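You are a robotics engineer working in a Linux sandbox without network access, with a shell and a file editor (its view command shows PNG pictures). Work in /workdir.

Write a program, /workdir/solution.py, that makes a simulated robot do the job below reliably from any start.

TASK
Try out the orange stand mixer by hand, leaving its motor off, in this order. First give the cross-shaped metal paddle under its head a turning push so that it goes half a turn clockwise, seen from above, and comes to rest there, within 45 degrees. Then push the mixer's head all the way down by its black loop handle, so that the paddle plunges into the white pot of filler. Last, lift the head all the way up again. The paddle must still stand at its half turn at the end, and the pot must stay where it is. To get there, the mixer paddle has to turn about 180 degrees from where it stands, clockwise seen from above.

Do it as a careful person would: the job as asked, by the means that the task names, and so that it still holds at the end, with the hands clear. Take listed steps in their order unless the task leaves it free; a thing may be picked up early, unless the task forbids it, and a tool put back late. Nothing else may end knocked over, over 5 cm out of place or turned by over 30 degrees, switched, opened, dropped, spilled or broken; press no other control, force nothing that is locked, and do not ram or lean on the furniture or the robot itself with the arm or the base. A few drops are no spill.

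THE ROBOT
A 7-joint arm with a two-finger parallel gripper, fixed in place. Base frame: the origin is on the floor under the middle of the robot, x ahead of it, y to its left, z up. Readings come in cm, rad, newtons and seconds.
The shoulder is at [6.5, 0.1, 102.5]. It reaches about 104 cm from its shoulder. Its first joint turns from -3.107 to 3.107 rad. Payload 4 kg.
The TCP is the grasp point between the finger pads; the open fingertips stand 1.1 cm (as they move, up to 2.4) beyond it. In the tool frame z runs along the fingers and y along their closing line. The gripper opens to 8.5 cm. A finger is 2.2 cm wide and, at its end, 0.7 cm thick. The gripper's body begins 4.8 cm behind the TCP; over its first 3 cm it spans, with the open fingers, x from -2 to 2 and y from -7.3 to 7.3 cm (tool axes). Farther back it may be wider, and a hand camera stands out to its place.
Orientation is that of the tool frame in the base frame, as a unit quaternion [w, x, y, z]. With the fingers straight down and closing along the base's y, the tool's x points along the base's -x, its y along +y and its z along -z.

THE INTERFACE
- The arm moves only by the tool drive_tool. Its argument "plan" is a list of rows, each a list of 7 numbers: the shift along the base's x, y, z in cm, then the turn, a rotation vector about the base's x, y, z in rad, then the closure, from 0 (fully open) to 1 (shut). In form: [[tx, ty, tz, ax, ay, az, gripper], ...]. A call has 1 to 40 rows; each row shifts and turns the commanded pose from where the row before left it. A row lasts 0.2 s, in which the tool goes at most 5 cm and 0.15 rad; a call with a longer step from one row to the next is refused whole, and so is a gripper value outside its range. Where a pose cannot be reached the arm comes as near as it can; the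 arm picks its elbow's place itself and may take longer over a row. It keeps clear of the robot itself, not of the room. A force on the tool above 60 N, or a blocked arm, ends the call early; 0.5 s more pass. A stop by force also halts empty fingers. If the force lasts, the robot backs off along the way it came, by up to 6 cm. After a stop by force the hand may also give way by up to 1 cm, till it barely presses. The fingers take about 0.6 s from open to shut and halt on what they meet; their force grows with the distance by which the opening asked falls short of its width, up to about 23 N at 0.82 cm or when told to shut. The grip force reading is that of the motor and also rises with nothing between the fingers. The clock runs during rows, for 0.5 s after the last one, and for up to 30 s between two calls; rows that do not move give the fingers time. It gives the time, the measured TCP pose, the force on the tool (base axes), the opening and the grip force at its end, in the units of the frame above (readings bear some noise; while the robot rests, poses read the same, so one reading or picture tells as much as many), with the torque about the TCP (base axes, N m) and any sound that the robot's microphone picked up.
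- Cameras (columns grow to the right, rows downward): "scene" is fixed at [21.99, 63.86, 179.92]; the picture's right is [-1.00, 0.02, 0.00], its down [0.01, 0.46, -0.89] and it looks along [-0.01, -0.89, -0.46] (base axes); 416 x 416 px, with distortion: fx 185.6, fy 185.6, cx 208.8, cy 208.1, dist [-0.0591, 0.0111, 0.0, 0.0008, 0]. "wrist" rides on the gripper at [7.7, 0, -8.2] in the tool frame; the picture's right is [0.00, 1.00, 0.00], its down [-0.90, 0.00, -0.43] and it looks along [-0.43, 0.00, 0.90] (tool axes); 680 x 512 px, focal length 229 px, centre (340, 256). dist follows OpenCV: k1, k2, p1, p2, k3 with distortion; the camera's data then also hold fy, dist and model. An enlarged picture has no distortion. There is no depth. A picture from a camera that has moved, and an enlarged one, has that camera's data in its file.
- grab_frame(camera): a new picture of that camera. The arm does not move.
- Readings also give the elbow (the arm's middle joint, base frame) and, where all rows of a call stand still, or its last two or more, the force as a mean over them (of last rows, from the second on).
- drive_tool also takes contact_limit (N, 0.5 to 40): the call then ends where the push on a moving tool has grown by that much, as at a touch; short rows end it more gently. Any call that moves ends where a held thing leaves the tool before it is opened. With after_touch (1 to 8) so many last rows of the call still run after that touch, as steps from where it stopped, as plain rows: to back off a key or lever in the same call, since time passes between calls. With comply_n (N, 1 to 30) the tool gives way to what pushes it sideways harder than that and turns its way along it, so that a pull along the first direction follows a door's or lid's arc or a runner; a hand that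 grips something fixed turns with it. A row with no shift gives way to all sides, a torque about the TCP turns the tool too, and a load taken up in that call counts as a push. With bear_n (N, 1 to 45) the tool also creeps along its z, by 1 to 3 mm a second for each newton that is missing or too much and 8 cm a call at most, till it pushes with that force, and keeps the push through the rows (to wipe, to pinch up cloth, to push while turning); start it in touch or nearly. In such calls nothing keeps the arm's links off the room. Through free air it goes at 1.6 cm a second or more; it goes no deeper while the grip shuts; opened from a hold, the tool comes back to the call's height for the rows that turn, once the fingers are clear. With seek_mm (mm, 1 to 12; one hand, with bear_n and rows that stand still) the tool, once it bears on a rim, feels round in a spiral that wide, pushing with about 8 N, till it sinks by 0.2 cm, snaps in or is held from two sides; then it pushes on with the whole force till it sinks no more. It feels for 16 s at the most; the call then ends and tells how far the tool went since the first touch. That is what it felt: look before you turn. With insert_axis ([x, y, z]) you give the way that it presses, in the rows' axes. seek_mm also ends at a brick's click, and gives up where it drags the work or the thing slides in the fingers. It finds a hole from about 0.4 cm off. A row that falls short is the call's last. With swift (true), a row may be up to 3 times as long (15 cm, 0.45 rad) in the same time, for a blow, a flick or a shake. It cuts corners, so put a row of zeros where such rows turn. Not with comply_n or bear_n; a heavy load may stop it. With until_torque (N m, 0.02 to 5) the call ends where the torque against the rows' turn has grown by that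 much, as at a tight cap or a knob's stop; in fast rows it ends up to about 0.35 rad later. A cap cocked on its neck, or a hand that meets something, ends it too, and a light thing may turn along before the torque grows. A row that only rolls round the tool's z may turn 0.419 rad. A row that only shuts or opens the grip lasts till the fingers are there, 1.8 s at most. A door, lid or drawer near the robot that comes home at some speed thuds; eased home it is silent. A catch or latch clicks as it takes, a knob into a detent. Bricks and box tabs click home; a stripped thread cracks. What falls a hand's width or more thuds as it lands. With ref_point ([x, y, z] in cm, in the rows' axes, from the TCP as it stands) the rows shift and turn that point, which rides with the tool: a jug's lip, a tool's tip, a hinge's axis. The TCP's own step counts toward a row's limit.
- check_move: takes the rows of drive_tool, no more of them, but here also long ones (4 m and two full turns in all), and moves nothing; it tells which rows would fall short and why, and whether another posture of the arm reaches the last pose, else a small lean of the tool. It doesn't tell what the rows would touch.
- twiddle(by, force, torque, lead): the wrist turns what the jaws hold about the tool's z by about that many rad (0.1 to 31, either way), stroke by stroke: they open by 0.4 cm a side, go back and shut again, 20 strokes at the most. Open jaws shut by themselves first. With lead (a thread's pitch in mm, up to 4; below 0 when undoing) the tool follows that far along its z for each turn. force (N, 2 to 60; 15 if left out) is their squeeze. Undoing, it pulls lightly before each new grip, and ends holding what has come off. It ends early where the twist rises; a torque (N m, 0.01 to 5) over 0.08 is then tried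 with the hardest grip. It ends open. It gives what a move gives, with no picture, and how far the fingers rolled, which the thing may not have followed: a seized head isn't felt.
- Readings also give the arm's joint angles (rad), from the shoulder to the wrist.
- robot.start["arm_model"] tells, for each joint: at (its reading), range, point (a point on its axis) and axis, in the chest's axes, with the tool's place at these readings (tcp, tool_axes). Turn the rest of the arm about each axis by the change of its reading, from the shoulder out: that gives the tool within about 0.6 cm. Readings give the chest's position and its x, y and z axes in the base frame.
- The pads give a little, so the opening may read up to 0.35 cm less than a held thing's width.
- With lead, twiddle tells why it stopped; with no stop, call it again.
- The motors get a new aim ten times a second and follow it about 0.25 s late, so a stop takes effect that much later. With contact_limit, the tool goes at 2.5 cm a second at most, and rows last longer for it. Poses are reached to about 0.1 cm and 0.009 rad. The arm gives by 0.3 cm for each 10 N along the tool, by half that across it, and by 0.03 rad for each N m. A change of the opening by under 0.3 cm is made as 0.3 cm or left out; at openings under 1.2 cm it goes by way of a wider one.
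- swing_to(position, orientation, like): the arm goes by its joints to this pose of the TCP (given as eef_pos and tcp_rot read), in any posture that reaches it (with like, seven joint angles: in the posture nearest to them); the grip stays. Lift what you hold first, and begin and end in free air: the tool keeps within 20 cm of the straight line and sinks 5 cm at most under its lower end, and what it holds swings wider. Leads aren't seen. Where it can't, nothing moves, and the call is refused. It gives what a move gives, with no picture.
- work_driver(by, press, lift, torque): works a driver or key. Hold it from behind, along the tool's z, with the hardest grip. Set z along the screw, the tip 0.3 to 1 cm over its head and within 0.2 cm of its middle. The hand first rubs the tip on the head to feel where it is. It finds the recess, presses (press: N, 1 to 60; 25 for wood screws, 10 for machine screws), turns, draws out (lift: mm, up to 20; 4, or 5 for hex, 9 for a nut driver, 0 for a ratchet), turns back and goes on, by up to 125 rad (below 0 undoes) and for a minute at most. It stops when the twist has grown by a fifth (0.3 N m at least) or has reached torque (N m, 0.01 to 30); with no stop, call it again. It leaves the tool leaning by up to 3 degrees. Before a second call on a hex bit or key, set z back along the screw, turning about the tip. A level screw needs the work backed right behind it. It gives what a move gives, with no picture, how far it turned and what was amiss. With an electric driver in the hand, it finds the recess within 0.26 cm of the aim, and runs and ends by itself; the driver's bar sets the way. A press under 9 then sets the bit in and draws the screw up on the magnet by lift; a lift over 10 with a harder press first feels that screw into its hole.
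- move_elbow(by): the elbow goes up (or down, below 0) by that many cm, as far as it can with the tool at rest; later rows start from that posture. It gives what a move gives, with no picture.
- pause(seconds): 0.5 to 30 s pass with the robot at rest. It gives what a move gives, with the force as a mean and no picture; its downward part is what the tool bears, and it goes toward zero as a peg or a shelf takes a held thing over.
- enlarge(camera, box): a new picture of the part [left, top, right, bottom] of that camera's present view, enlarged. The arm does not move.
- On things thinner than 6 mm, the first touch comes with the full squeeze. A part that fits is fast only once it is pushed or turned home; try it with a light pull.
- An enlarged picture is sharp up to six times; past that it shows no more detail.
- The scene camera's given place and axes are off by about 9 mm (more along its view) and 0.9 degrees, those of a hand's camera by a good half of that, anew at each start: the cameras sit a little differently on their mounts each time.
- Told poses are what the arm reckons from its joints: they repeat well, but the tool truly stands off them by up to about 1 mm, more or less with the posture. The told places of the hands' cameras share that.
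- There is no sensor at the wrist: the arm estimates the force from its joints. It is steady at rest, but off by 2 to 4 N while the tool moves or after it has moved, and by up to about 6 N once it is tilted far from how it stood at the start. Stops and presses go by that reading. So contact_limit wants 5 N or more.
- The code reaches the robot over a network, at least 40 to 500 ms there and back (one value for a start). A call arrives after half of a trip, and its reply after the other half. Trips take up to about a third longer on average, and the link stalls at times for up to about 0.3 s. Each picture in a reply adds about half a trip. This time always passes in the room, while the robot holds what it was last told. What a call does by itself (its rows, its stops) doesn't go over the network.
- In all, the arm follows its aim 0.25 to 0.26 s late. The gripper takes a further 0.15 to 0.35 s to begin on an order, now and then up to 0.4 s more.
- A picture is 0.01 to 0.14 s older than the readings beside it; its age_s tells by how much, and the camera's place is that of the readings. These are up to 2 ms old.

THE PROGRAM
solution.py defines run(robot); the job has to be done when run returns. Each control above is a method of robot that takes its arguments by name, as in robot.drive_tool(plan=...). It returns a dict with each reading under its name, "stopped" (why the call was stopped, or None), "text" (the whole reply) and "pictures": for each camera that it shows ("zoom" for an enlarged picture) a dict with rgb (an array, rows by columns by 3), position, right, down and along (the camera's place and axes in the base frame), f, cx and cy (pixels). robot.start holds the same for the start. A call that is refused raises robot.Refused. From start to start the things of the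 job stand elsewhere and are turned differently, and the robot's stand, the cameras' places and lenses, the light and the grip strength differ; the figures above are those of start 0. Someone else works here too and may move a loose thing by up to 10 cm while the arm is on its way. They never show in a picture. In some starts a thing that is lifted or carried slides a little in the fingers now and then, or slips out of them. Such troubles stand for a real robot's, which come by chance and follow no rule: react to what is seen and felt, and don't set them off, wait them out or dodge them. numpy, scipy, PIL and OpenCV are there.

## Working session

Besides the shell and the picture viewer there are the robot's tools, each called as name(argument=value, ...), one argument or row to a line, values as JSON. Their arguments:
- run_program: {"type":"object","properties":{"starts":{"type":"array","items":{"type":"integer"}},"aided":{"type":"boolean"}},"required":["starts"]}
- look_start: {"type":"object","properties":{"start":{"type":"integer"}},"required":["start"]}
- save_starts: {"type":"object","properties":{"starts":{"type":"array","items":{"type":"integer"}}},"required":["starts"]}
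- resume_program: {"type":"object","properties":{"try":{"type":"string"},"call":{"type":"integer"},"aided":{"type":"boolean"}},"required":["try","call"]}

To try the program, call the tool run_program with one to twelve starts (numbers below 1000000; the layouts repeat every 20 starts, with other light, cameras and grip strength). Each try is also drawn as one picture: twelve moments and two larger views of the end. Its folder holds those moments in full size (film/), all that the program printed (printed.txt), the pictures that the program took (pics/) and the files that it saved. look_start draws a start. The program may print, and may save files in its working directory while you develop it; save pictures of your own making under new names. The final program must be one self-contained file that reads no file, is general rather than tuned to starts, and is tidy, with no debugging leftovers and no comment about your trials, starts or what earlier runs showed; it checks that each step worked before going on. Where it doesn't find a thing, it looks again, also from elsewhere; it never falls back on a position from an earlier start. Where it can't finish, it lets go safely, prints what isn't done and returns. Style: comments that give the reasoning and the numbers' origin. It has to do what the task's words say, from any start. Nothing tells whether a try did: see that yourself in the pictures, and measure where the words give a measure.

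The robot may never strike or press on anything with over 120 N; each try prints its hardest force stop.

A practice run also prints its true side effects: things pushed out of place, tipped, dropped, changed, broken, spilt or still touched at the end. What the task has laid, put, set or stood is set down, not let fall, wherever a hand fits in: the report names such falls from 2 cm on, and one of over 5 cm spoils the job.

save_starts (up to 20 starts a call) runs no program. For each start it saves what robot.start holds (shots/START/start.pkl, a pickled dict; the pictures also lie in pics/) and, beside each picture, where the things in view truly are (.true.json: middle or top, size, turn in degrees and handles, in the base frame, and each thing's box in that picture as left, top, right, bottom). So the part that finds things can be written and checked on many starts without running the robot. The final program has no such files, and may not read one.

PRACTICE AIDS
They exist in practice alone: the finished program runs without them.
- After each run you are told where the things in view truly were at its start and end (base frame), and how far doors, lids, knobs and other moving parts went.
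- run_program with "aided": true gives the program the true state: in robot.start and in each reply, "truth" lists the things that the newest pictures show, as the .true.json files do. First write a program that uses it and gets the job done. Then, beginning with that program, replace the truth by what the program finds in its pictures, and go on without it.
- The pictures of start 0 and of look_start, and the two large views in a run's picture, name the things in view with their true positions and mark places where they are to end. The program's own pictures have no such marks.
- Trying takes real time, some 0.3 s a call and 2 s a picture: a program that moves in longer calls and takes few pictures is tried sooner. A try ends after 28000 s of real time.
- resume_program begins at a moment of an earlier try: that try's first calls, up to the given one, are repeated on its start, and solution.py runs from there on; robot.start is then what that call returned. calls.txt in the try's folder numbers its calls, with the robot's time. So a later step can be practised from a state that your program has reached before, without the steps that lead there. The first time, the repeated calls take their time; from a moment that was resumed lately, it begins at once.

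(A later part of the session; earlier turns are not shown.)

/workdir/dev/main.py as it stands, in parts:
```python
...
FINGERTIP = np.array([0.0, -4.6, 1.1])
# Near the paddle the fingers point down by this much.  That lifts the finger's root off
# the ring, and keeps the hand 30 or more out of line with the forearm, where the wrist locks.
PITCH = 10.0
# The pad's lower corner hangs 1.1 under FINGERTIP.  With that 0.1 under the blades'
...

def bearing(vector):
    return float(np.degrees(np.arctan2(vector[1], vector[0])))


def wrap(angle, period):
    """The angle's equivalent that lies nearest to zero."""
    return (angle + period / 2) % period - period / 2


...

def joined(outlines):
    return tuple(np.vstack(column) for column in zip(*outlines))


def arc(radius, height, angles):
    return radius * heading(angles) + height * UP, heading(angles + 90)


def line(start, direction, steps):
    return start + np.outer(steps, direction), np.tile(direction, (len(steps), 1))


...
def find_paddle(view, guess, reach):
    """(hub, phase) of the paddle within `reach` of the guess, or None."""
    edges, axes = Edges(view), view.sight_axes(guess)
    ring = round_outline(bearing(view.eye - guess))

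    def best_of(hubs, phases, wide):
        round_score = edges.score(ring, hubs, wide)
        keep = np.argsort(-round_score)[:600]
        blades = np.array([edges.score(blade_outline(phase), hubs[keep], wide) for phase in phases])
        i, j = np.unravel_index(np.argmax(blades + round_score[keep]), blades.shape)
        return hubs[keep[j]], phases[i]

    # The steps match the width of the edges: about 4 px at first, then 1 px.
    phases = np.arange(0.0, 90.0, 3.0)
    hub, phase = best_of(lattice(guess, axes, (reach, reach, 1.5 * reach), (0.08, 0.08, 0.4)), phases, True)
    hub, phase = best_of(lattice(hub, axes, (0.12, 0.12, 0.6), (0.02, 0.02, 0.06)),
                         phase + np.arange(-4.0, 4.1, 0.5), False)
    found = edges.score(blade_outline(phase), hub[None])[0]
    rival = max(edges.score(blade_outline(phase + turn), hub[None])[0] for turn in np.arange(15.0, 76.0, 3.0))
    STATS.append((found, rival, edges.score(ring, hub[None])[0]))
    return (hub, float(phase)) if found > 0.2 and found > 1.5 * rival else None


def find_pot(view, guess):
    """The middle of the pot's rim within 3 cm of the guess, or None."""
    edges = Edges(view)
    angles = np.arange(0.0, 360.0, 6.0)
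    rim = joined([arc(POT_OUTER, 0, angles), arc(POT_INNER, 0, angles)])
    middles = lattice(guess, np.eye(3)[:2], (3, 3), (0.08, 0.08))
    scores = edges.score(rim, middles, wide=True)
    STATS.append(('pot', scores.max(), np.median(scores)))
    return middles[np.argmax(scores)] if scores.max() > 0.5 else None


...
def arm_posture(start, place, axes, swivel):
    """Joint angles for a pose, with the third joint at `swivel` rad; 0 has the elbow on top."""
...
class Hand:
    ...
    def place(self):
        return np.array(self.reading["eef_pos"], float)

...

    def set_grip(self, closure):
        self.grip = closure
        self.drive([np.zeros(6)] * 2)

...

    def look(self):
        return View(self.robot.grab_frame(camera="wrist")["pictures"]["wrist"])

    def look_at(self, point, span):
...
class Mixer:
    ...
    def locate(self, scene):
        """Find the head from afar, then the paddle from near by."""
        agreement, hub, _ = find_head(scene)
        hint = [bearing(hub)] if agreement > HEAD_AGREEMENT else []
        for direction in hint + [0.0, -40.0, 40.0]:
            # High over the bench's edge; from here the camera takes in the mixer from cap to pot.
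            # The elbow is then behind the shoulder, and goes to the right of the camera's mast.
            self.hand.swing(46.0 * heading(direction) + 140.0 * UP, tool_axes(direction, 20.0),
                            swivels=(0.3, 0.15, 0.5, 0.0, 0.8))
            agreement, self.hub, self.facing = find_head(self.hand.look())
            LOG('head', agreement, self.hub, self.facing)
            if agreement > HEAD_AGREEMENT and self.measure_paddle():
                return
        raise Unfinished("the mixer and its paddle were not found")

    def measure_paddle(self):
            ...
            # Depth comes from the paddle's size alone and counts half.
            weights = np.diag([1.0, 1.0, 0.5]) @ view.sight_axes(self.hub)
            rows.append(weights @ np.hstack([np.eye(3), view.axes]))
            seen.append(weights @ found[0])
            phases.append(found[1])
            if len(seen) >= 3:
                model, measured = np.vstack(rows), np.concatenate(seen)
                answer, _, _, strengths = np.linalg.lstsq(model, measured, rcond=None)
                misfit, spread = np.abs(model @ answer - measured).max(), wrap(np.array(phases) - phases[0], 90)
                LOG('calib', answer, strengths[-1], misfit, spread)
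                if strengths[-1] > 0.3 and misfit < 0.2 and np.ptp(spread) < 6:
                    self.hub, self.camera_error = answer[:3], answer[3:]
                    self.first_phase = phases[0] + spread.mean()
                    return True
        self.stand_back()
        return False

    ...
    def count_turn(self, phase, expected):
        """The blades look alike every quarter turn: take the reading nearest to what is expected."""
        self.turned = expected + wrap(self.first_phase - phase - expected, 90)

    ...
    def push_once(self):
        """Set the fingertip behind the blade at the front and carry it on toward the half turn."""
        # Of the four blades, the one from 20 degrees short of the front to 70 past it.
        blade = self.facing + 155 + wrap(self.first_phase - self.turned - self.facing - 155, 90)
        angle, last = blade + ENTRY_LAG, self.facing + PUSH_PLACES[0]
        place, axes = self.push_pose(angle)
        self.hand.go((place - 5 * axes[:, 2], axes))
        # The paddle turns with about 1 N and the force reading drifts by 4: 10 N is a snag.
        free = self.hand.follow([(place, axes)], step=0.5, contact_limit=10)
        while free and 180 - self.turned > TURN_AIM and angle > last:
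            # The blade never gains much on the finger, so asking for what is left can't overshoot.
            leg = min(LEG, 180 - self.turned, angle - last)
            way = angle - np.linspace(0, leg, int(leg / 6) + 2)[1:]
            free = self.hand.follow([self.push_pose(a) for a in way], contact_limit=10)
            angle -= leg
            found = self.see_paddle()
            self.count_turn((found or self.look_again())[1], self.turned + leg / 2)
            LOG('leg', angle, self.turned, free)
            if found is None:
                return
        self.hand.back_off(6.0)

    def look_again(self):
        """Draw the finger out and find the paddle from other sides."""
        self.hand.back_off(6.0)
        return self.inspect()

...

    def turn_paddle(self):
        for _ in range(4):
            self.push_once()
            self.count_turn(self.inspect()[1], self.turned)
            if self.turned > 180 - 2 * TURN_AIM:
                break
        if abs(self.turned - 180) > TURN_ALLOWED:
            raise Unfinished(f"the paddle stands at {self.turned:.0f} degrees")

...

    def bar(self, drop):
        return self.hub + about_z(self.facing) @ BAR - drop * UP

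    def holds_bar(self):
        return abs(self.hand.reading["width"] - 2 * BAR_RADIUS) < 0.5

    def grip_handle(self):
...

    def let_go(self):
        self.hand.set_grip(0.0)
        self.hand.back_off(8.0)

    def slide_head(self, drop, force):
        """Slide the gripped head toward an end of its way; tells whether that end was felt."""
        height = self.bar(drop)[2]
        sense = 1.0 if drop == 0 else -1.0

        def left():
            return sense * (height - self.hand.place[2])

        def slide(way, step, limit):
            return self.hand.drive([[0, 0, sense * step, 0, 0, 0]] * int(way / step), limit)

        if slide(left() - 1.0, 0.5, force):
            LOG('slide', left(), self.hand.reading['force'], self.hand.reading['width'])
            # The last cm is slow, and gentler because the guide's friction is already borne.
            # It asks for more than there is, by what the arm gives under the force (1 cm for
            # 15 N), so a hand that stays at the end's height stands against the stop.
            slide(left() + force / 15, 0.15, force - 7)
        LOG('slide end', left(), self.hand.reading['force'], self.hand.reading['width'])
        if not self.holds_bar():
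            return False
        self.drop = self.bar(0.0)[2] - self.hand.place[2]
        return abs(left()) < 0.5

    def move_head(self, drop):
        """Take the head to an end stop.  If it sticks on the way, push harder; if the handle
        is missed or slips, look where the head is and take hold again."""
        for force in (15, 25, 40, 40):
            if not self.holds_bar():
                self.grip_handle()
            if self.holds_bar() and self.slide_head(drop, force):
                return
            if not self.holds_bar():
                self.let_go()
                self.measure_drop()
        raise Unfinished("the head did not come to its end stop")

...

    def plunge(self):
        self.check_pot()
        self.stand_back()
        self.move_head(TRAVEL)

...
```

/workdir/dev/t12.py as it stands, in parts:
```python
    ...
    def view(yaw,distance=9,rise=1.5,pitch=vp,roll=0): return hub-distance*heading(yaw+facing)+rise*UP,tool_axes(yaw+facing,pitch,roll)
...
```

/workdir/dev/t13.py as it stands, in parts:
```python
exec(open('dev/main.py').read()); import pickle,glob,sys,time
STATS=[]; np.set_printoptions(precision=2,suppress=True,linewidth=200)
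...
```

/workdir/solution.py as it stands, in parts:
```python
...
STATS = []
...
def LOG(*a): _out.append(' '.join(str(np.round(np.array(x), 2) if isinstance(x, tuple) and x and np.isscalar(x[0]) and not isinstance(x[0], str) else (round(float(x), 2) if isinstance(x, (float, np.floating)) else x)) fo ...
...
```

```bash
cd /workdir && python3 - <<'E'
s=open('dev/main.py').read()
def rep(a,b):
    global s
    assert s.count(a)==1,(s.count(a),a)
    s=s.replace(a,b)
rep('''# Near the paddle the fingers point down by this much.  That lifts the finger's root off
# the ring, and keeps the hand 30 or more out of line with the forearm, where the wrist locks.
''','''# Near the paddle the fingers point down by this much.  That lifts the finger's root off
# the ring, yet is far from the forearm's slope: in line with it, the wrist would lock.
''')
rep("        # The paddle turns with about 1 N and the force reading drifts by 4: 10 N is a snag.\n",
    "        # A free paddle takes next to no force and the reading drifts by up to 6 N: 10 N is a snag.\n")
rep('''def bearing(vector):
''','''def bearing(vector):
    """The angle of a vector, seen from above."""
''')
rep('''def joined(outlines):
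''','''def joined(outlines):
    """Several outlines, each (points, tangents), as one."""
''')
rep('''def arc(radius, height, angles):
''','''def arc(radius, height, angles):
    """Outline of a level arc round the origin."""
''')
rep('''def line(start, direction, steps):
''','''def line(start, direction, steps):
    """Outline of a straight edge."""
''')
rep('''    return (hub, float(phase)) if found''','''    # A true fit stands out: the same cross turned off the blades meets only stray edges.
    return (hub, float(phase)) if found''')
rep('''    return middles[np.argmax(scores)] if''','''    # The rim is a stark edge for most of its way round; stray edges cover well under half.
    return middles[np.argmax(scores)] if''')
rep('''    def set_grip(self, closure):
''','''    def set_grip(self, closure):
        """Open (0) or shut (1) the jaws, with the hand at rest."""
''')
rep('''    def look(self):
''','''    def look(self):
        """The hand camera's whole view."""
''')
rep('''    def turn_paddle(self):
''','''    def turn_paddle(self):
        """Push till the paddle, with the finger drawn out, rests at its half turn."""
''')
rep('''    def bar(self, drop):
''','''    def bar(self, drop):
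        """The middle of the handle's bar, with the head that far under its top."""
''')
rep('''    def holds_bar(self):
''','''    def holds_bar(self):
        """The opening reads up to 0.35 less than what is held."""
''')
rep('''    def let_go(self):
''','''    def let_go(self):
        """Open the jaws and draw them off the handle."""
''')
rep('''    def plunge(self):
''','''    def plunge(self):
        """Push the head all the way down, once the pot is seen to stand under the paddle."""
''')
rep('''                misfit, spread = np.abs(model @ answer - measured).max(), wrap(np.array(phases) - phases[0], 90)
''','''                misfit = np.abs(model @ answer - measured).max()
                spread = wrap(np.array(phases) - phases[0], 90)
''')
rep('''                if strengths[-1] > 0.3 and''','''                # The views must differ enough to part hub from error, and agree well within
                # the 0.5 that the fingertip has to spare.
                if strengths[-1] > 0.3 and''')
rep('''            LOG('slide', left(), self.hand.reading['force'], self.hand.reading['width'])
''','''            LOG('slide', left(), self.hand.reading['force'], self.hand.reading['width'])
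''')
rep('''            # High over the bench's edge; from here the camera takes in the mixer from cap to pot.
            # The elbow is then behind the shoulder, and goes to the right of the camera's mast.
''','''            # At under half the arm's reach and high over the bench, the hand meets nothing, and
            # its camera takes in the mixer from cap to pot.  The elbow is then behind the
            # shoulder, and is swivelled to the right, away from the scene camera's mast.
''')
rep('''            self.count_turn((found or self.look_again())[1], self.turned + leg / 2)
''','''            # The blade went anything from none to all of the leg, so expect half of it.
            self.count_turn((found or self.look_again())[1], self.turned + leg / 2)
''')
rep('''        for force in (15, 25, 40, 40):
''','''        # A handle takes 40 N at the most.
        for force in (15, 25, 40, 40):
''')
open('dev/main.py','w').write(s)
E
cat > dev/build.sh <<'E'
cd /workdir && grep -vE '^\s*(LOG\(|STATS\.append)' dev/main.py > solution.py && python3 -m py_compile solution.py && ! grep -nE 'LOG|STATS|pickle|open\(' solution.py; awk 'length>115' solution.py; wc -l solution.py
E
sh dev/build.sh; python3 -m pyflakes solution.py 2>&1 | head; sed -n '/^def find_pot/,/def swing/p' solution.py
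```

```text
    ticks = [step * np.arange(-round(reach / step), round(reach / step) + 1) for reach, step in zip(reaches, steps)]
        pose = {"position": place.tolist(), "orientation": np.roll(Rotation.from_matrix(axes).as_quat(), 1).tolist()}
671 solution.py
python3.13: No module named pyflakes
def find_pot(view, guess):
    """The middle of the pot's rim within 3 cm of the guess, or None."""
    edges = Edges(view)
    angles = np.arange(0.0, 360.0, 6.0)
    rim = joined([arc(POT_OUTER, 0, angles), arc(POT_INNER, 0, angles)])
    middles = lattice(guess, np.eye(3)[:2], (3, 3), (0.08, 0.08))
    scores = edges.score(rim, middles, wide=True)
    # The rim is a stark edge for most of its way round; stray edges cover well under half.
    return middles[np.argmax(scores)] if scores.max() > 0.5 else None


# ---------------------------------------------------------------------------- moving

def arm_posture(start, place, axes, swivel):
    """Joint angles for a pose, with the third joint at `swivel` rad; 0 has the elbow on top."""
    model, chest = start["arm_model"], np.array(start["chest axes"])
    place, axes = chest @ (place - start["chest position"]), chest @ axes
    middle = np.array([np.radians(bearing(place)) + swivel, 0.0, swivel, 1.8, 0.0, 0.0, 0.0])

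    def misfit(joints):
        tool_place, tool = np.array(model["tcp"]), np.array(model["tool_axes"]).T
        for point, axis, change in list(zip(model["point"], model["axis"], joints - model["at"]))[::-1]:
            turn = Rotation.from_rotvec(change * np.array(axis)).as_matrix()
            tool_place, tool = point + turn @ (tool_place - point), turn @ tool
        # The slight pull to mid-range picks the wrist's unflipped way.
        return np.r_[(tool_place - place) / 30, Rotation.from_matrix(tool @ axes.T).as_rotvec(),
                     joints[2] - swivel, 0.01 * (joints - middle)]

    return least_squares(misfit, middle, bounds=np.array(model["range"]).T).x.tolist()


class Hand:
    """The robot's controls, with the latest readings."""

    def __init__(self, robot):
        self.robot, self.reading, self.grip = robot, robot.start, 0.0
        wrist = View(robot.start["pictures"]["wrist"])
        self.camera_place = (wrist.eye - self.place) @ self.axes
        self.camera_axes = self.axes.T @ wrist.axes
        self.camera_f, self.camera_size = wrist.f, np.array(wrist.rgb.shape[1::-1])

    @property
    def place(self):
        return np.array(self.reading["eef_pos"], float)

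    @property
    def axes(self):
        return Rotation.from_quat(np.roll(self.reading["tcp_rot"], -1)).as_matrix()

    def drive(self, rows, contact_limit=None):
        """Run the rows; tells whether they all ran."""
        options = {} if contact_limit is None else {"contact_limit": contact_limit}
        for first in range(0, len(rows), 40):
            plan = [[*map(float, row), self.grip] for row in rows[first:first + 40]]
            self.reading = self.robot.drive_tool(plan=plan, **options)
            if self.reading["stopped"]:
                return False
        return True

    def follow(self, poses, step=2.0, contact_limit=None):
        """Go through the poses (place, axes), `step` cm a row; tells whether the last was reached."""
        rows, (place, axes) = [], (self.place, self.axes)
        for next_place, next_axes in poses:
            shift, turn = next_place - place, Rotation.from_matrix(next_axes @ axes.T).as_rotvec()
            count = int(max(np.linalg.norm(shift) / step, np.linalg.norm(turn) / 0.12)) + 1
            rows += [np.append(shift, turn) / count] * count
            place, axes = next_place, next_axes
        ran = self.drive(rows, contact_limit)
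        askew = Rotation.from_matrix(axes @ self.axes.T).magnitude()
        return ran and np.linalg.norm(self.place - place) < 0.5 and askew < 0.05

    def go(self, *poses):
        """A move through free air, which has to arrive."""
        arrived = self.follow(poses)
        if not arrived and not self.reading["stopped"]:
            # Rows count from the commanded pose, and a load can leave that off the measured one.
            arrived = self.follow(poses[-1:])
        if not arrived:
            raise Unfinished(f"a move fell short ({self.reading['stopped'] or 'out of reach'})")

    def swing(self, place, axes, swivels):
```

```bash
cd /workdir && python3 - <<'E'
s=open('dev/main.py').read()
def rep(a,b):
    global s
    assert s.count(a)==1,(s.count(a),a)
    s=s.replace(a,b)
rep('''    ticks = [step * np.arange(-round(reach / step), round(reach / step) + 1) for reach, step in zip(reaches, steps)]
''','''    ticks = [step * np.arange(-round(reach / step), round(reach / step) + 1)
             for reach, step in zip(reaches, steps)]
''')
rep('''        pose = {"position": place.tolist(), "orientation": np.roll(Rotation.from_matrix(axes).as_quat(), 1).tolist()}
        for swivel in swivels:
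            try:
                self.reading = self.robot.swing_to(like=arm_posture(self.robot.start, place, axes, swivel), **pose)
''','''        orientation = np.roll(Rotation.from_matrix(axes).as_quat(), 1).tolist()
        for swivel in swivels:
            like = arm_posture(self.robot.start, place, axes, swivel)
            try:
                self.reading = self.robot.swing_to(position=place.tolist(), orientation=orientation, like=like)
''')
open('dev/main.py','w').write(s)
E
sh dev/build.sh
```

```text
673 solution.py
```

run_program(
  starts=[100,121,142,163,184,205,226,247,268,289,310,331],
)

```text
start 100: the program ran to its end; ended at 97 s after 44 calls; force stops 0; side effects: none; picture: runs/012_start100/film.png
truly, at the start (base frame, cm): mixer paddle middle [71.0, -35.0, 111.1], turned to 0.0 degrees (shut 0.0, open 360.0); mixer head middle [74.5, -35.0, 129.4], slid to 0.0 (shut 0.0, open 15.0); blue sleeved connector middle [55.0, 3.5, 88.9], turned -90.0 degrees; filled pine block middle [55.0, -9.0, 89.0], turned -90.0 degrees; red sleeved connector middle [55.0, 16.0, 88.9], turned -90.0 degrees; hot air switch middle [65.8, -5.5, 92.0], turned to 0.0 degrees (shut 0.0, open 90.0)
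truly, at the end (base frame, cm): mixer paddle middle [71.0, -35.0, 111.1], turned to 182.4 degrees (shut 0.0, open 360.0); mixer head middle [74.5, -35.0, 129.4], slid to 0.0 (shut 0.0, open 15.0); dust mask middle [50.0, -47.4, 91.2], turned -90.0 degrees; mixing pot middle [71.0, -35.0, 95.5], turned 0.0 degrees; mixer switch middle [63.3, -51.3, 93.2], turned to 0.0 degrees (shut 0.0, open 90.0); filled pine block middle [55.0, -9.0, 89.0], turned -90.0 degrees; hot air switch middle [65.8, -5.5, 92.0], turned to 0.0 degrees (shut 0.0, open 90.0); blue sleeved connector middle [55.0, 3.5, 88.9], turned -90.0 degrees
truly, parts that move: mixer paddle turns from 0 (shut) to 360 (open) degrees: 0 at the start, 0 to 182.4 on the way, 182.4 at the end; mixer head slides from 0 (shut) to 150 (open) mm: 0 at the start, 0 to 150 on the way, 0 at the end; hot air switch turns from 0 (shut) to 90 (open) degrees: 0 at the start, 0 to 0 on the way, 0 at the end; mixer switch turns from 0 (shut) to 90 (open) degrees: 0 at the start, 0 to 0 on the way, 0 at the end; shaker cover turns from 0 (shut) to 95 (open) degrees: -0 at the start, -0 to -0 on the way, -0 at the end; fourth finishing bench drawer slides from 0 (shut) to 400 (open) mm: 0 at the start, 0 to 0 on the way, 0 at the end; shaker cradle slides from -15 (shut) to 15 (open) mm: 0 at the start, 0 to 0 on the way, 0 at the end
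Done: the paddle stands 183 degrees clockwise, and the head went down and is up again.

start 121: the program ran to its end; ended at 100 s after 42 calls; force stops 0; side effects: none; picture: runs/012_start121/film.png
truly, at the start (base frame, cm): mixer paddle middle [71.0, -30.0, 111.1], turned to 0.0 degrees (shut 0.0, open 360.0); mixer head middle [74.5, -30.0, 129.4], slid to 0.0 (shut 0.0, open 15.0); filled pine block middle [55.0, -4.0, 89.0], turned -90.0 degrees; blue sleeved connector middle [55.0, 8.5, 88.9], turned -90.0 degrees; hot air switch middle [65.8, -0.5, 92.0], turned to 0.0 degrees (shut 0.0, open 90.0); red sleeved connector middle [55.0, 21.0, 88.9], turned -90.0 degrees; dust mask middle [50.0, -29.1, 91.2], turned -90.0 degrees
truly, at the end (base frame, cm): mixer paddle middle [71.0, -30.0, 111.1], turned to 178.0 degrees (shut 0.0, open 360.0); mixer head middle [74.5, -30.0, 129.4], slid to 0.0 (shut 0.0, open 15.0); dust mask middle [50.0, -29.1, 91.2], turned -90.0 degrees; mixing pot middle [71.0, -30.0, 95.5], turned 0.0 degrees; mixer switch middle [63.3, -46.3, 93.2], turned to 0.0 degrees (shut 0.0, open 90.0); filled pine block middle [55.0, -4.0, 89.0], turned -90.0 degrees; hot air switch middle [65.8, -0.5, 92.0], turned to 0.0 degrees (shut 0.0, open 90.0); blue sleeved connector middle [55.0, 8.5, 88.9], turned -90.0 degrees
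truly, parts that move: mixer paddle turns from 0 (shut) to 360 (open) degrees: 0 at the start, 0 to 178 on the way, 178 at the end; mixer head slides from 0 (shut) to 150 (open) mm: 0 at the start, 0 to 150 on the way, 0 at the end; hot air switch turns from 0 (shut) to 90 (open) degrees: 0 at the start, 0 to 0 on the way, 0 at the end; mixer switch turns from 0 (shut) to 90 (open) degrees: 0 at the start, 0 to 0 on the way, 0 at the end; shaker cover turns from 0 (shut) to 95 (open) degrees: -0 at the start, -0 to -0 on the way, -0 at the end; fourth finishing bench drawer slides from 0 (shut) to 400 (open) mm: 0 at the start, 0 to 0 on the way, 0 at the end; shaker cradle slides from -15 (shut) to 15 (open) mm: 0 at the start, 0 to 0 on the way, 0 at the end
Done: the paddle stands 177 degrees clockwise, and the head went down and is up again.

start 142: the program ran to its end; ended at 100 s after 42 calls; force stops 0; side effects: none; picture: runs/012_start142/film.png
truly, at the start (base frame, cm): mixer paddle middle [71.0, -40.0, 111.1], turned to 0.0 degrees (shut 0.0, open 360.0); mixer head middle [74.5, -40.0, 129.4], slid to 0.0 (shut 0.0, open 15.0); blue sleeved connector middle [55.0, -1.5, 88.9], turned -90.0 degrees; filled pine block middle [55.0, -14.0, 89.0], turned -90.0 degrees; red sleeved connector middle [55.0, 11.0, 88.9], turned -90.0 degrees; hot air switch middle [65.8, -10.5, 92.0], turned to 0.0 degrees (shut 0.0, open 90.0)
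truly, at the end (base frame, cm): mixer paddle middle [71.0, -40.0, 111.1], turned to 176.0 degrees (shut 0.0, open 360.0); mixer head middle [74.5, -40.0, 129.4], slid to 0.0 (shut 0.0, open 15.0); dust mask middle [50.0, -45.1, 91.2], turned -90.0 degrees; mixing pot middle [71.0, -40.0, 95.5], turned 0.0 degrees; mixer switch middle [63.3, -56.3, 93.2], turned to 0.0 degrees (shut 0.0, open 90.0); filled pine block middle [55.0, -14.0, 89.0], turned -90.0 degrees; hot air switch middle [65.8, -10.5, 92.0], turned to 0.0 degrees (shut 0.0, open 90.0); blue sleeved connector middle [55.0, -1.5, 88.9], turned -90.0 degrees
truly, parts that move: mixer paddle turns from 0 (shut) to 360 (open) degrees: 0 at the start, 0 to 176 on the way, 176 at the end; mixer head slides from 0 (shut) to 150 (open) mm: 0 at the start, 0 to 150 on the way, 0 at the end; hot air switch turns from 0 (shut) to 90 (open) degrees: 0 at the start, 0 to 0 on the way, 0 at the end; mixer switch turns from 0 (shut) to 90 (open) degrees: 0 at the start, 0 to 0 on the way, 0 at the end; shaker cover turns from 0 (shut) to 95 (open) degrees: -0 at the start, -0 to -0 on the way, -0 at the end; fourth finishing bench drawer slides from 0 (shut) to 400 (open) mm: 0 at the start, 0 to 0 on the way, 0 at the end; shaker cradle slides from -15 (shut) to 15 (open) mm: 0 at the start, 0 to 0 on the way, 0 at the end
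Done: the paddle stands 176 degrees clockwise, and the head went down and is up again.

start 163: the program ran to its end; ended at 106 s after 42 calls; force stops 0; side effects: none; picture: runs/012_start163/film.png
truly, at the start (base frame, cm): mixer paddle middle [66.0, -35.0, 111.1], turned to 0.0 degrees (shut 0.0, open 360.0); mixer head middle [69.5, -35.0, 129.4], slid to 0.0 (shut 0.0, open 15.0); blue sleeved connector middle [50.0, 3.5, 88.9], turned -90.0 degrees; filled pine block middle [50.0, -9.0, 89.0], turned -90.0 degrees; hot air switch middle [60.8, -5.5, 92.0], turned to 0.0 degrees (shut 0.0, open 90.0); red sleeved connector middle [50.0, 16.0, 88.9], turned -90.0 degrees; dust mask middle [45.0, -38.0, 91.2], turned -90.0 degrees
truly, at the end (base frame, cm): mixer paddle middle [66.0, -35.0, 111.1], turned to 180.4 degrees (shut 0.0, open 360.0); mixer head middle [69.5, -35.0, 129.4], slid to 0.0 (shut 0.0, open 15.0); dust mask middle [45.0, -38.0, 91.2], turned -90.0 degrees; mixing pot middle [66.0, -35.0, 95.5], turned 0.0 degrees; mixer switch middle [58.3, -51.3, 93.2], turned to 0.0 degrees (shut 0.0, open 90.0); filled pine block middle [50.0, -9.0, 89.0], turned -90.0 degrees; hot air switch middle [60.8, -5.5, 92.0], turned to 0.0 degrees (shut 0.0, open 90.0); blue sleeved connector middle [50.0, 3.5, 88.9], turned -90.0 degrees
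truly, parts that move: mixer paddle turns from 0 (shut) to 360 (open) degrees: 0 at the start, 0 to 180.4 on the way, 180.4 at the end; mixer head slides from 0 (shut) to 150 (open) mm: 0 at the start, 0 to 150 on the way, 0 at the end; hot air switch turns from 0 (shut) to 90 (open) degrees: 0 at the start, 0 to 0 on the way, 0 at the end; mixer switch turns from 0 (shut) to 90 (open) degrees: 0 at the start, 0 to 0 on the way, 0 at the end; shaker cover turns from 0 (shut) to 95 (open) degrees: -0 at the start, -0 to -0 on the way, -0 at the end; fourth finishing bench drawer slides from 0 (shut) to 400 (open) mm: 0 at the start, 0 to 0 on the way, 0 at the end; shaker cradle slides from -15 (shut) to 15 (open) mm: 0 at the start, 0 to 0 on the way, 0 at the end
Done: the paddle stands 181 degrees clockwise, and the head went down and is up again.

start 184: the program ran to its end; ended at 119 s after 42 calls; force stops 0; side effects: none; picture: runs/012_start184/film.png
truly, at the start (base frame, cm): mixer paddle middle [71.0, -40.0, 111.1], turned to 0.0 degrees (shut 0.0, open 360.0); mixer head middle [74.5, -40.0, 129.4], slid to 0.0 (shut 0.0, open 15.0); blue sleeved connector middle [55.0, -1.5, 88.9], turned -90.0 degrees; filled pine block middle [55.0, -14.0, 89.0], turned -90.0 degrees; red sleeved connector middle [55.0, 11.0, 88.9], turned -90.0 degrees; hot air switch middle [65.8, -10.5, 92.0], turned to 0.0 degrees (shut 0.0, open 90.0)
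truly, at the end (base frame, cm): mixer paddle middle [71.0, -40.0, 111.1], turned to 180.4 degrees (shut 0.0, open 360.0); mixer head middle [74.5, -40.0, 129.4], slid to 0.0 (shut 0.0, open 15.0); dust mask middle [50.0, -47.3, 91.2], turned -90.0 degrees; mixing pot middle [71.0, -40.0, 95.5], turned 0.0 degrees; mixer switch middle [63.3, -56.3, 93.2], turned to 0.0 degrees (shut 0.0, open 90.0); filled pine block middle [55.0, -14.0, 89.0], turned -90.0 degrees; hot air switch middle [65.8, -10.5, 92.0], turned to 0.0 degrees (shut 0.0, open 90.0); blue sleeved connector middle [55.0, -1.5, 88.9], turned -90.0 degrees
truly, parts that move: mixer paddle turns from 0 (shut) to 360 (open) degrees: 0 at the start, 0 to 180.4 on the way, 180.4 at the end; mixer head slides from 0 (shut) to 150 (open) mm: 0 at the start, 0 to 150 on the way, 0 at the end; hot air switch turns from 0 (shut) to 90 (open) degrees: 0 at the start, 0 to 0 on the way, 0 at the end; mixer switch turns from 0 (shut) to 90 (open) degrees: 0 at the start, 0 to 0 on the way, 0 at the end; shaker cover turns from 0 (shut) to 95 (open) degrees: -0 at the start, -0 to -0 on the way, -0 at the end; fourth finishing bench drawer slides from 0 (shut) to 400 (open) mm: 0 at the start, 0 to 0 on the way, 0 at the end; shaker cradle slides from -15 (shut) to 15 (open) mm: 0 at the start, 0 to 0 on the way, 0 at the end
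Done: the paddle stands 180 degrees clockwise, and the head went down and is up again.

start 205: the program ran to its end; ended at 99 s after 42 calls; force stops 0; side effects: none; picture: runs/012_start205/film.png
truly, at the start (base frame, cm): mixer paddle middle [76.0, -30.0, 111.1], turned to 0.0 degrees (shut 0.0, open 360.0); mixer head middle [79.5, -30.0, 129.4], slid to 0.0 (shut 0.0, open 15.0); blue sleeved connector middle [60.0, 8.5, 88.9], turned -90.0 degrees; filled pine block middle [60.0, -4.0, 89.0], turned -90.0 degrees; red sleeved connector middle [60.0, 21.0, 88.9], turned -90.0 degrees; hot air switch middle [70.8, -0.5, 92.0], turned to 0.0 degrees (shut 0.0, open 90.0)
truly, at the end (base frame, cm): mixer paddle middle [76.0, -30.0, 111.1], turned to 179.6 degrees (shut 0.0, open 360.0); mixer head middle [79.5, -30.0, 129.4], slid to 0.0 (shut 0.0, open 15.0); dust mask middle [55.0, -42.2, 91.2], turned -90.0 degrees; mixing pot middle [76.0, -30.0, 95.5], turned 0.0 degrees; mixer switch middle [68.3, -46.3, 93.2], turned to 0.0 degrees (shut 0.0, open 90.0); filled pine block middle [60.0, -4.0, 89.0], turned -90.0 degrees; hot air switch middle [70.8, -0.5, 92.0], turned to 0.0 degrees (shut 0.0, open 90.0); blue sleeved connector middle [60.0, 8.5, 88.9], turned -90.0 degrees
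truly, parts that move: mixer paddle turns from 0 (shut) to 360 (open) degrees: 0 at the start, 0 to 179.6 on the way, 179.6 at the end; mixer head slides from 0 (shut) to 150 (open) mm: 0 at the start, 0 to 150 on the way, 0 at the end; hot air switch turns from 0 (shut) to 90 (open) degrees: 0 at the start, 0 to 0 on the way, 0 at the end; mixer switch turns from 0 (shut) to 90 (open) degrees: 0 at the start, 0 to 0 on the way, 0 at the end; shaker cover turns from 0 (shut) to 95 (open) degrees: -0 at the start, -0 to -0 on the way, -0 at the end; fourth finishing bench drawer slides from 0 (shut) to 400 (open) mm: 0 at the start, 0 to 0 on the way, 0 at the end; shaker cradle slides from -15 (shut) to 15 (open) mm: 0 at the start, 0 to 0 on the way, 0 at the end
Done: the paddle stands 179 degrees clockwise, and the head went down and is up again.

start 226: the program ran to its end; ended at 97 s after 44 calls; force stops 0; side effects: none; picture: runs/012_start226/film.png
truly, at the start (base frame, cm): mixer paddle middle [71.0, -35.0, 111.1], turned to 0.0 degrees (shut 0.0, open 360.0); mixer head middle [74.5, -35.0, 129.4], slid to 0.0 (shut 0.0, open 15.0); blue sleeved connector middle [55.0, 3.5, 88.9], turned -90.0 degrees; filled pine block middle [55.0, -9.0, 89.0], turned -90.0 degrees; red sleeved connector middle [55.0, 16.0, 88.9], turned -90.0 degrees; hot air switch middle [65.8, -5.5, 92.0], turned to 0.0 degrees (shut 0.0, open 90.0); dust mask middle [50.0, -32.6, 91.2], turned -90.0 degrees
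truly, at the end (base frame, cm): mixer paddle middle [71.0, -35.0, 111.1], turned to 183.2 degrees (shut 0.0, open 360.0); mixer head middle [74.5, -35.0, 129.4], slid to 0.0 (shut 0.0, open 15.0); dust mask middle [50.0, -32.6, 91.2], turned -90.0 degrees; mixing pot middle [71.0, -35.0, 95.5], turned 0.0 degrees; mixer switch middle [63.3, -51.3, 93.2], turned to 0.0 degrees (shut 0.0, open 90.0); filled pine block middle [55.0, -9.0, 89.0], turned -90.0 degrees; hot air switch middle [65.8, -5.5, 92.0], turned to 0.0 degrees (shut 0.0, open 90.0); blue sleeved connector middle [55.0, 3.5, 88.9], turned -90.0 degrees
truly, parts that move: mixer paddle turns from 0 (shut) to 360 (open) degrees: 0 at the start, 0 to 183.2 on the way, 183.2 at the end; mixer head slides from 0 (shut) to 150 (open) mm: 0 at the start, 0 to 150 on the way, 0 at the end; hot air switch turns from 0 (shut) to 90 (open) degrees: 0 at the start, 0 to 0 on the way, 0 at the end; mixer switch turns from 0 (shut) to 90 (open) degrees: 0 at the start, 0 to 0 on the way, 0 at the end; shaker cover turns from 0 (shut) to 95 (open) degrees: -0 at the start, -0 to -0 on the way, -0 at the end; fourth finishing bench drawer slides from 0 (shut) to 400 (open) mm: 0 at the start, 0 to 0 on the way, 0 at the end; shaker cradle slides from -15 (shut) to 15 (open) mm: 0 at the start, 0 to 0 on the way, 0 at the end
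Done: the paddle stands 183 degrees clockwise, and the head went down and is up again.

start 247: the program ran to its end; ended at 102 s after 42 calls; force stops 0; side effects: none; picture: runs/012_start247/film.png
truly, at the start (base frame, cm): mixer paddle middle [76.0, -30.0, 111.1], turned to 0.0 degrees (shut 0.0, open 360.0); mixer head middle [79.5, -30.0, 129.4], slid to 0.0 (shut 0.0, open 15.0); blue sleeved connector middle [60.0, 8.5, 88.9], turned -90.0 degrees; filled pine block middle [60.0, -4.0, 89.0], turned -90.0 degrees; red sleeved connector middle [60.0, 21.0, 88.9], turned -90.0 degrees; hot air switch middle [70.8, -0.5, 92.0], turned to 0.0 degrees (shut 0.0, open 90.0); dust mask middle [55.0, -27.4, 91.2], turned -90.0 degrees
truly, at the end (base frame, cm): mixer paddle middle [76.0, -30.0, 111.1], turned to 177.1 degrees (shut 0.0, open 360.0); mixer head middle [79.5, -30.0, 129.4], slid to 0.0 (shut 0.0, open 15.0); dust mask middle [55.0, -27.4, 91.2], turned -90.0 degrees; mixing pot middle [76.0, -30.0, 95.5], turned 0.0 degrees; filled pine block middle [60.0, -4.0, 89.0], turned -90.0 degrees; hot air switch middle [70.8, -0.5, 92.0], turned to 0.0 degrees (shut 0.0, open 90.0); blue sleeved connector middle [60.0, 8.5, 88.9], turned -90.0 degrees
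truly, parts that move: mixer paddle turns from 0 (shut) to 360 (open) degrees: 0 at the start, 0 to 177.1 on the way, 177.1 at the end; mixer head slides from 0 (shut) to 150 (open) mm: 0 at the start, 0 to 150 on the way, 0 at the end; hot air switch turns from 0 (shut) to 90 (open) degrees: 0 at the start, 0 to 0 on the way, 0 at the end; mixer switch turns from 0 (shut) to 90 (open) degrees: 0 at the start, 0 to 0 on the way, 0 at the end; shaker cover turns from 0 (shut) to 95 (open) degrees: -0 at the start, -0 to -0 on the way, -0 at the end; fourth finishing bench drawer slides from 0 (shut) to 400 (open) mm: 0 at the start, 0 to 0 on the way, 0 at the end; shaker cradle slides from -15 (shut) to 15 (open) mm: 0 at the start, 0 to 0 on the way, 0 at the end
Done: the paddle stands 177 degrees clockwise, and the head went down and is up again.

start 268: the program ran to its end; ended at 117 s after 44 calls; force stops 0; side effects: none; picture: runs/012_start268/film.png
truly, at the start (base frame, cm): mixer paddle middle [66.0, -40.0, 111.1], turned to 0.0 degrees (shut 0.0, open 360.0); mixer head middle [69.5, -40.0, 129.4], slid to 0.0 (shut 0.0, open 15.0); blue sleeved connector middle [50.0, -1.5, 88.9], turned -90.0 degrees; filled pine block middle [50.0, -14.0, 89.0], turned -90.0 degrees; red sleeved connector middle [50.0, 11.0, 88.9], turned -90.0 degrees; hot air switch middle [60.8, -10.5, 92.0], turned to 0.0 degrees (shut 0.0, open 90.0)
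truly, at the end (base frame, cm): mixer paddle middle [66.0, -40.0, 111.1], turned to 175.9 degrees (shut 0.0, open 360.0); mixer head middle [69.5, -40.0, 129.4], slid to 0.0 (shut 0.0, open 15.0); dust mask middle [45.0, -46.5, 91.2], turned -90.0 degrees; mixing pot middle [66.0, -40.0, 95.5], turned 0.0 degrees; filled pine block middle [50.0, -14.0, 89.0], turned -90.0 degrees; hot air switch middle [60.8, -10.5, 92.0], turned to 0.0 degrees (shut 0.0, open 90.0); blue sleeved connector middle [50.0, -1.5, 88.9], turned -90.0 degrees
truly, parts that move: mixer paddle turns from 0 (shut) to 360 (open) degrees: 0 at the start, 0 to 175.9 on the way, 175.9 at the end; mixer head slides from 0 (shut) to 150 (open) mm: 0 at the start, 0 to 150 on the way, 0 at the end; hot air switch turns from 0 (shut) to 90 (open) degrees: 0 at the start, 0 to 0 on the way, 0 at the end; mixer switch turns from 0 (shut) to 90 (open) degrees: 0 at the start, 0 to 0 on the way, 0 at the end; shaker cover turns from 0 (shut) to 95 (open) degrees: -0 at the start, -0 to -0 on the way, -0 at the end; fourth finishing bench drawer slides from 0 (shut) to 400 (open) mm: 0 at the start, 0 to 0 on the way, 0 at the end; shaker cradle slides from -15 (shut) to 15 (open) mm: 0 at the start, 0 to 0 on the way, 0 at the end
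Done: the paddle stands 176 degrees clockwise, and the head went down and is up again.

start 289: the program ran to its end; ended at 100 s after 44 calls; force stops 0; side effects: none; picture: runs/012_start289/film.png
truly, at the start (base frame, cm): mixer paddle middle [66.0, -40.0, 111.1], turned to 0.0 degrees (shut 0.0, open 360.0); mixer head middle [69.5, -40.0, 129.4], slid to 0.0 (shut 0.0, open 15.0); blue sleeved connector middle [50.0, -1.5, 88.9], turned -90.0 degrees; filled pine block middle [50.0, -14.0, 89.0], turned -90.0 degrees; red sleeved connector middle [50.0, 11.0, 88.9], turned -90.0 degrees; hot air switch middle [60.8, -10.5, 92.0], turned to 0.0 degrees (shut 0.0, open 90.0)
truly, at the end (base frame, cm): mixer paddle middle [66.0, -40.0, 111.1], turned to 185.8 degrees (shut 0.0, open 360.0); mixer head middle [69.5, -40.0, 129.4], slid to 0.0 (shut 0.0, open 15.0); dust mask middle [45.0, -44.2, 91.2], turned -90.0 degrees; mixing pot middle [66.0, -40.0, 95.5], turned 0.0 degrees; mixer switch middle [58.3, -56.3, 93.2], turned to 0.0 degrees (shut 0.0, open 90.0); filled pine block middle [50.0, -14.0, 89.0], turned -90.0 degrees; hot air switch middle [60.8, -10.5, 92.0], turned to 0.0 degrees (shut 0.0, open 90.0); blue sleeved connector middle [50.0, -1.5, 88.9], turned -90.0 degrees
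truly, parts that move: mixer paddle turns from 0 (shut) to 360 (open) degrees: 0 at the start, 0 to 185.8 on the way, 185.8 at the end; mixer head slides from 0 (shut) to 150 (open) mm: 0 at the start, 0 to 150 on the way, 0 at the end; hot air switch turns from 0 (shut) to 90 (open) degrees: 0 at the start, 0 to 0 on the way, 0 at the end; mixer switch turns from 0 (shut) to 90 (open) degrees: 0 at the start, 0 to 0 on the way, 0 at the end; shaker cover turns from 0 (shut) to 95 (open) degrees: -0 at the start, -0 to -0 on the way, -0 at the end; fourth finishing bench drawer slides from 0 (shut) to 400 (open) mm: 0 at the start, 0 to 0 on the way, 0 at the end; shaker cradle slides from -15 (shut) to 15 (open) mm: 0 at the start, 0 to 0 on the way, 0 at the end
Done: the paddle stands 186 degrees clockwise, and the head went down and is up again.

start 310: the program ran to its end; ended at 100 s after 42 calls; force stops 0; side effects: none; picture: runs/012_start310/film.png
truly, at the start (base frame, cm): mixer paddle middle [71.0, -30.0, 111.1], turned to 0.0 degrees (shut 0.0, open 360.0); mixer head middle [74.5, -30.0, 129.4], slid to 0.0 (shut 0.0, open 15.0); filled pine block middle [55.0, -4.0, 89.0], turned -90.0 degrees; blue sleeved connector middle [55.0, 8.5, 88.9], turned -90.0 degrees; hot air switch middle [65.8, -0.5, 92.0], turned to 0.0 degrees (shut 0.0, open 90.0); red sleeved connector middle [55.0, 21.0, 88.9], turned -90.0 degrees; dust mask middle [54.5, -24.0, 91.2], turned -90.0 degrees
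truly, at the end (base frame, cm): mixer paddle middle [71.0, -30.0, 111.1], turned to 178.0 degrees (shut 0.0, open 360.0); mixer head middle [74.5, -30.0, 129.4], slid to 0.0 (shut 0.0, open 15.0); dust mask middle [54.5, -24.0, 91.2], turned -90.0 degrees; mixing pot middle [71.0, -30.0, 95.5], turned 0.0 degrees; mixer switch middle [63.3, -46.3, 93.2], turned to 0.0 degrees (shut 0.0, open 90.0); filled pine block middle [55.0, -4.0, 89.0], turned -90.0 degrees; hot air switch middle [65.8, -0.5, 92.0], turned to 0.0 degrees (shut 0.0, open 90.0); blue sleeved connector middle [55.0, 8.5, 88.9], turned -90.0 degrees
truly, parts that move: mixer paddle turns from 0 (shut) to 360 (open) degrees: 0 at the start, 0 to 178 on the way, 178 at the end; mixer head slides from 0 (shut) to 150 (open) mm: 0 at the start, 0 to 150 on the way, 0 at the end; hot air switch turns from 0 (shut) to 90 (open) degrees: 0 at the start, 0 to 0 on the way, 0 at the end; mixer switch turns from 0 (shut) to 90 (open) degrees: 0 at the start, 0 to 0 on the way, 0 at the end; shaker cover turns from 0 (shut) to 95 (open) degrees: -0 at the start, -0 to -0 on the way, -0 at the end; fourth finishing bench drawer slides from 0 (shut) to 400 (open) mm: 0 at the start, 0 to 0 on the way, 0 at the end; shaker cradle slides from -15 (shut) to 15 (open) mm: 0 at the start, 0 to 0 on the way, 0 at the end
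Done: the paddle stands 178 degrees clockwise, and the head went down and is up again.

start 331: the program ran to its end; ended at 106 s after 42 calls; force stops 0; side effects: none; picture: runs/012_start331/film.png
truly, at the start (base frame, cm): mixer paddle middle [76.0, -30.0, 111.1], turned to 0.0 degrees (shut 0.0, open 360.0); mixer head middle [79.5, -30.0, 129.4], slid to 0.0 (shut 0.0, open 15.0); blue sleeved connector middle [60.0, 8.5, 88.9], turned -90.0 degrees; filled pine block middle [60.0, -4.0, 89.0], turned -90.0 degrees; red sleeved connector middle [60.0, 21.0, 88.9], turned -90.0 degrees; hot air switch middle [70.8, -0.5, 92.0], turned to 0.0 degrees (shut 0.0, open 90.0)
truly, at the end (base frame, cm): mixer paddle middle [76.0, -30.0, 111.1], turned to 181.8 degrees (shut 0.0, open 360.0); mixer head middle [79.5, -30.0, 129.4], slid to 0.0 (shut 0.0, open 15.0); dust mask middle [55.0, -34.6, 91.2], turned -90.0 degrees; mixing pot middle [76.0, -30.0, 95.5], turned 0.0 degrees; mixer switch middle [68.3, -46.3, 93.2], turned to 0.0 degrees (shut 0.0, open 90.0); filled pine block middle [60.0, -4.0, 89.0], turned -90.0 degrees; hot air switch middle [70.8, -0.5, 92.0], turned to 0.0 degrees (shut 0.0, open 90.0); blue sleeved connector middle [60.0, 8.5, 88.9], turned -90.0 degrees
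truly, parts that move: mixer paddle turns from 0 (shut) to 360 (open) degrees: 0 at the start, 0 to 181.8 on the way, 181.8 at the end; mixer head slides from 0 (shut) to 150 (open) mm: 0 at the start, 0 to 150 on the way, 0 at the end; hot air switch turns from 0 (shut) to 90 (open) degrees: 0 at the start, 0 to 0 on the way, 0 at the end; mixer switch turns from 0 (shut) to 90 (open) degrees: 0 at the start, 0 to 0 on the way, 0 at the end; shaker cover turns from 0 (shut) to 95 (open) degrees: -0 at the start, -0 to -0 on the way, -0 at the end; fourth finishing bench drawer slides from 0 (shut) to 400 (open) mm: 0 at the start, 0 to 0 on the way, 0 at the end; shaker cradle slides from -15 (shut) to 15 (open) mm: 0 at the start, 0 to 0 on the way, 0 at the end
Done: the paddle stands 182 degrees clockwise, and the head went down and is up again.
```

```bash
cd /workdir && for s in 100 226 268 289; do echo $s $(awk '{printf "%s ", substr($4,1,1)}' runs/012_start$s/calls.txt); done; echo 121 $(awk '{printf "%s ", substr($4,1,1)}' runs/012_start121/calls.txt); python3 - <<'E'
import glob,cv2,numpy as np
rows=[]
for s in (100,184,268,289,331):
    F=sorted(glob.glob(f'runs/012_start{s}/pics/*zoom.png'))
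    ims=[cv2.resize(cv2.imread(f),(200,150),interpolation=cv2.INTER_AREA) for f in F[:8]]
    rows.append(np.hstack(ims))
cv2.imwrite('dev/sheet_final.png',np.vstack(rows))
E
```

```text
100 s g s d e d e d e d d d e d e d e d e d e d d e d e d d d d d d d d d d d g d d e d e d
226 s g s d e d e d e d d d e d e d e d e d e d d e d e d d d d d d d d d d d g d d e d e d
268 s g s g s d e d e d e d d d e d e d e d e d d e d e d d d d d d d d d d d g d d e d e d
289 s g s d e d e d e d d d e d e d e d e d e d d e d e d d d d d d d d d d d g d d e d e d
121 s g s d e d e d e d d d e d e d e d e d d e d e d d d d d d d d d d d g d d e d e d
```

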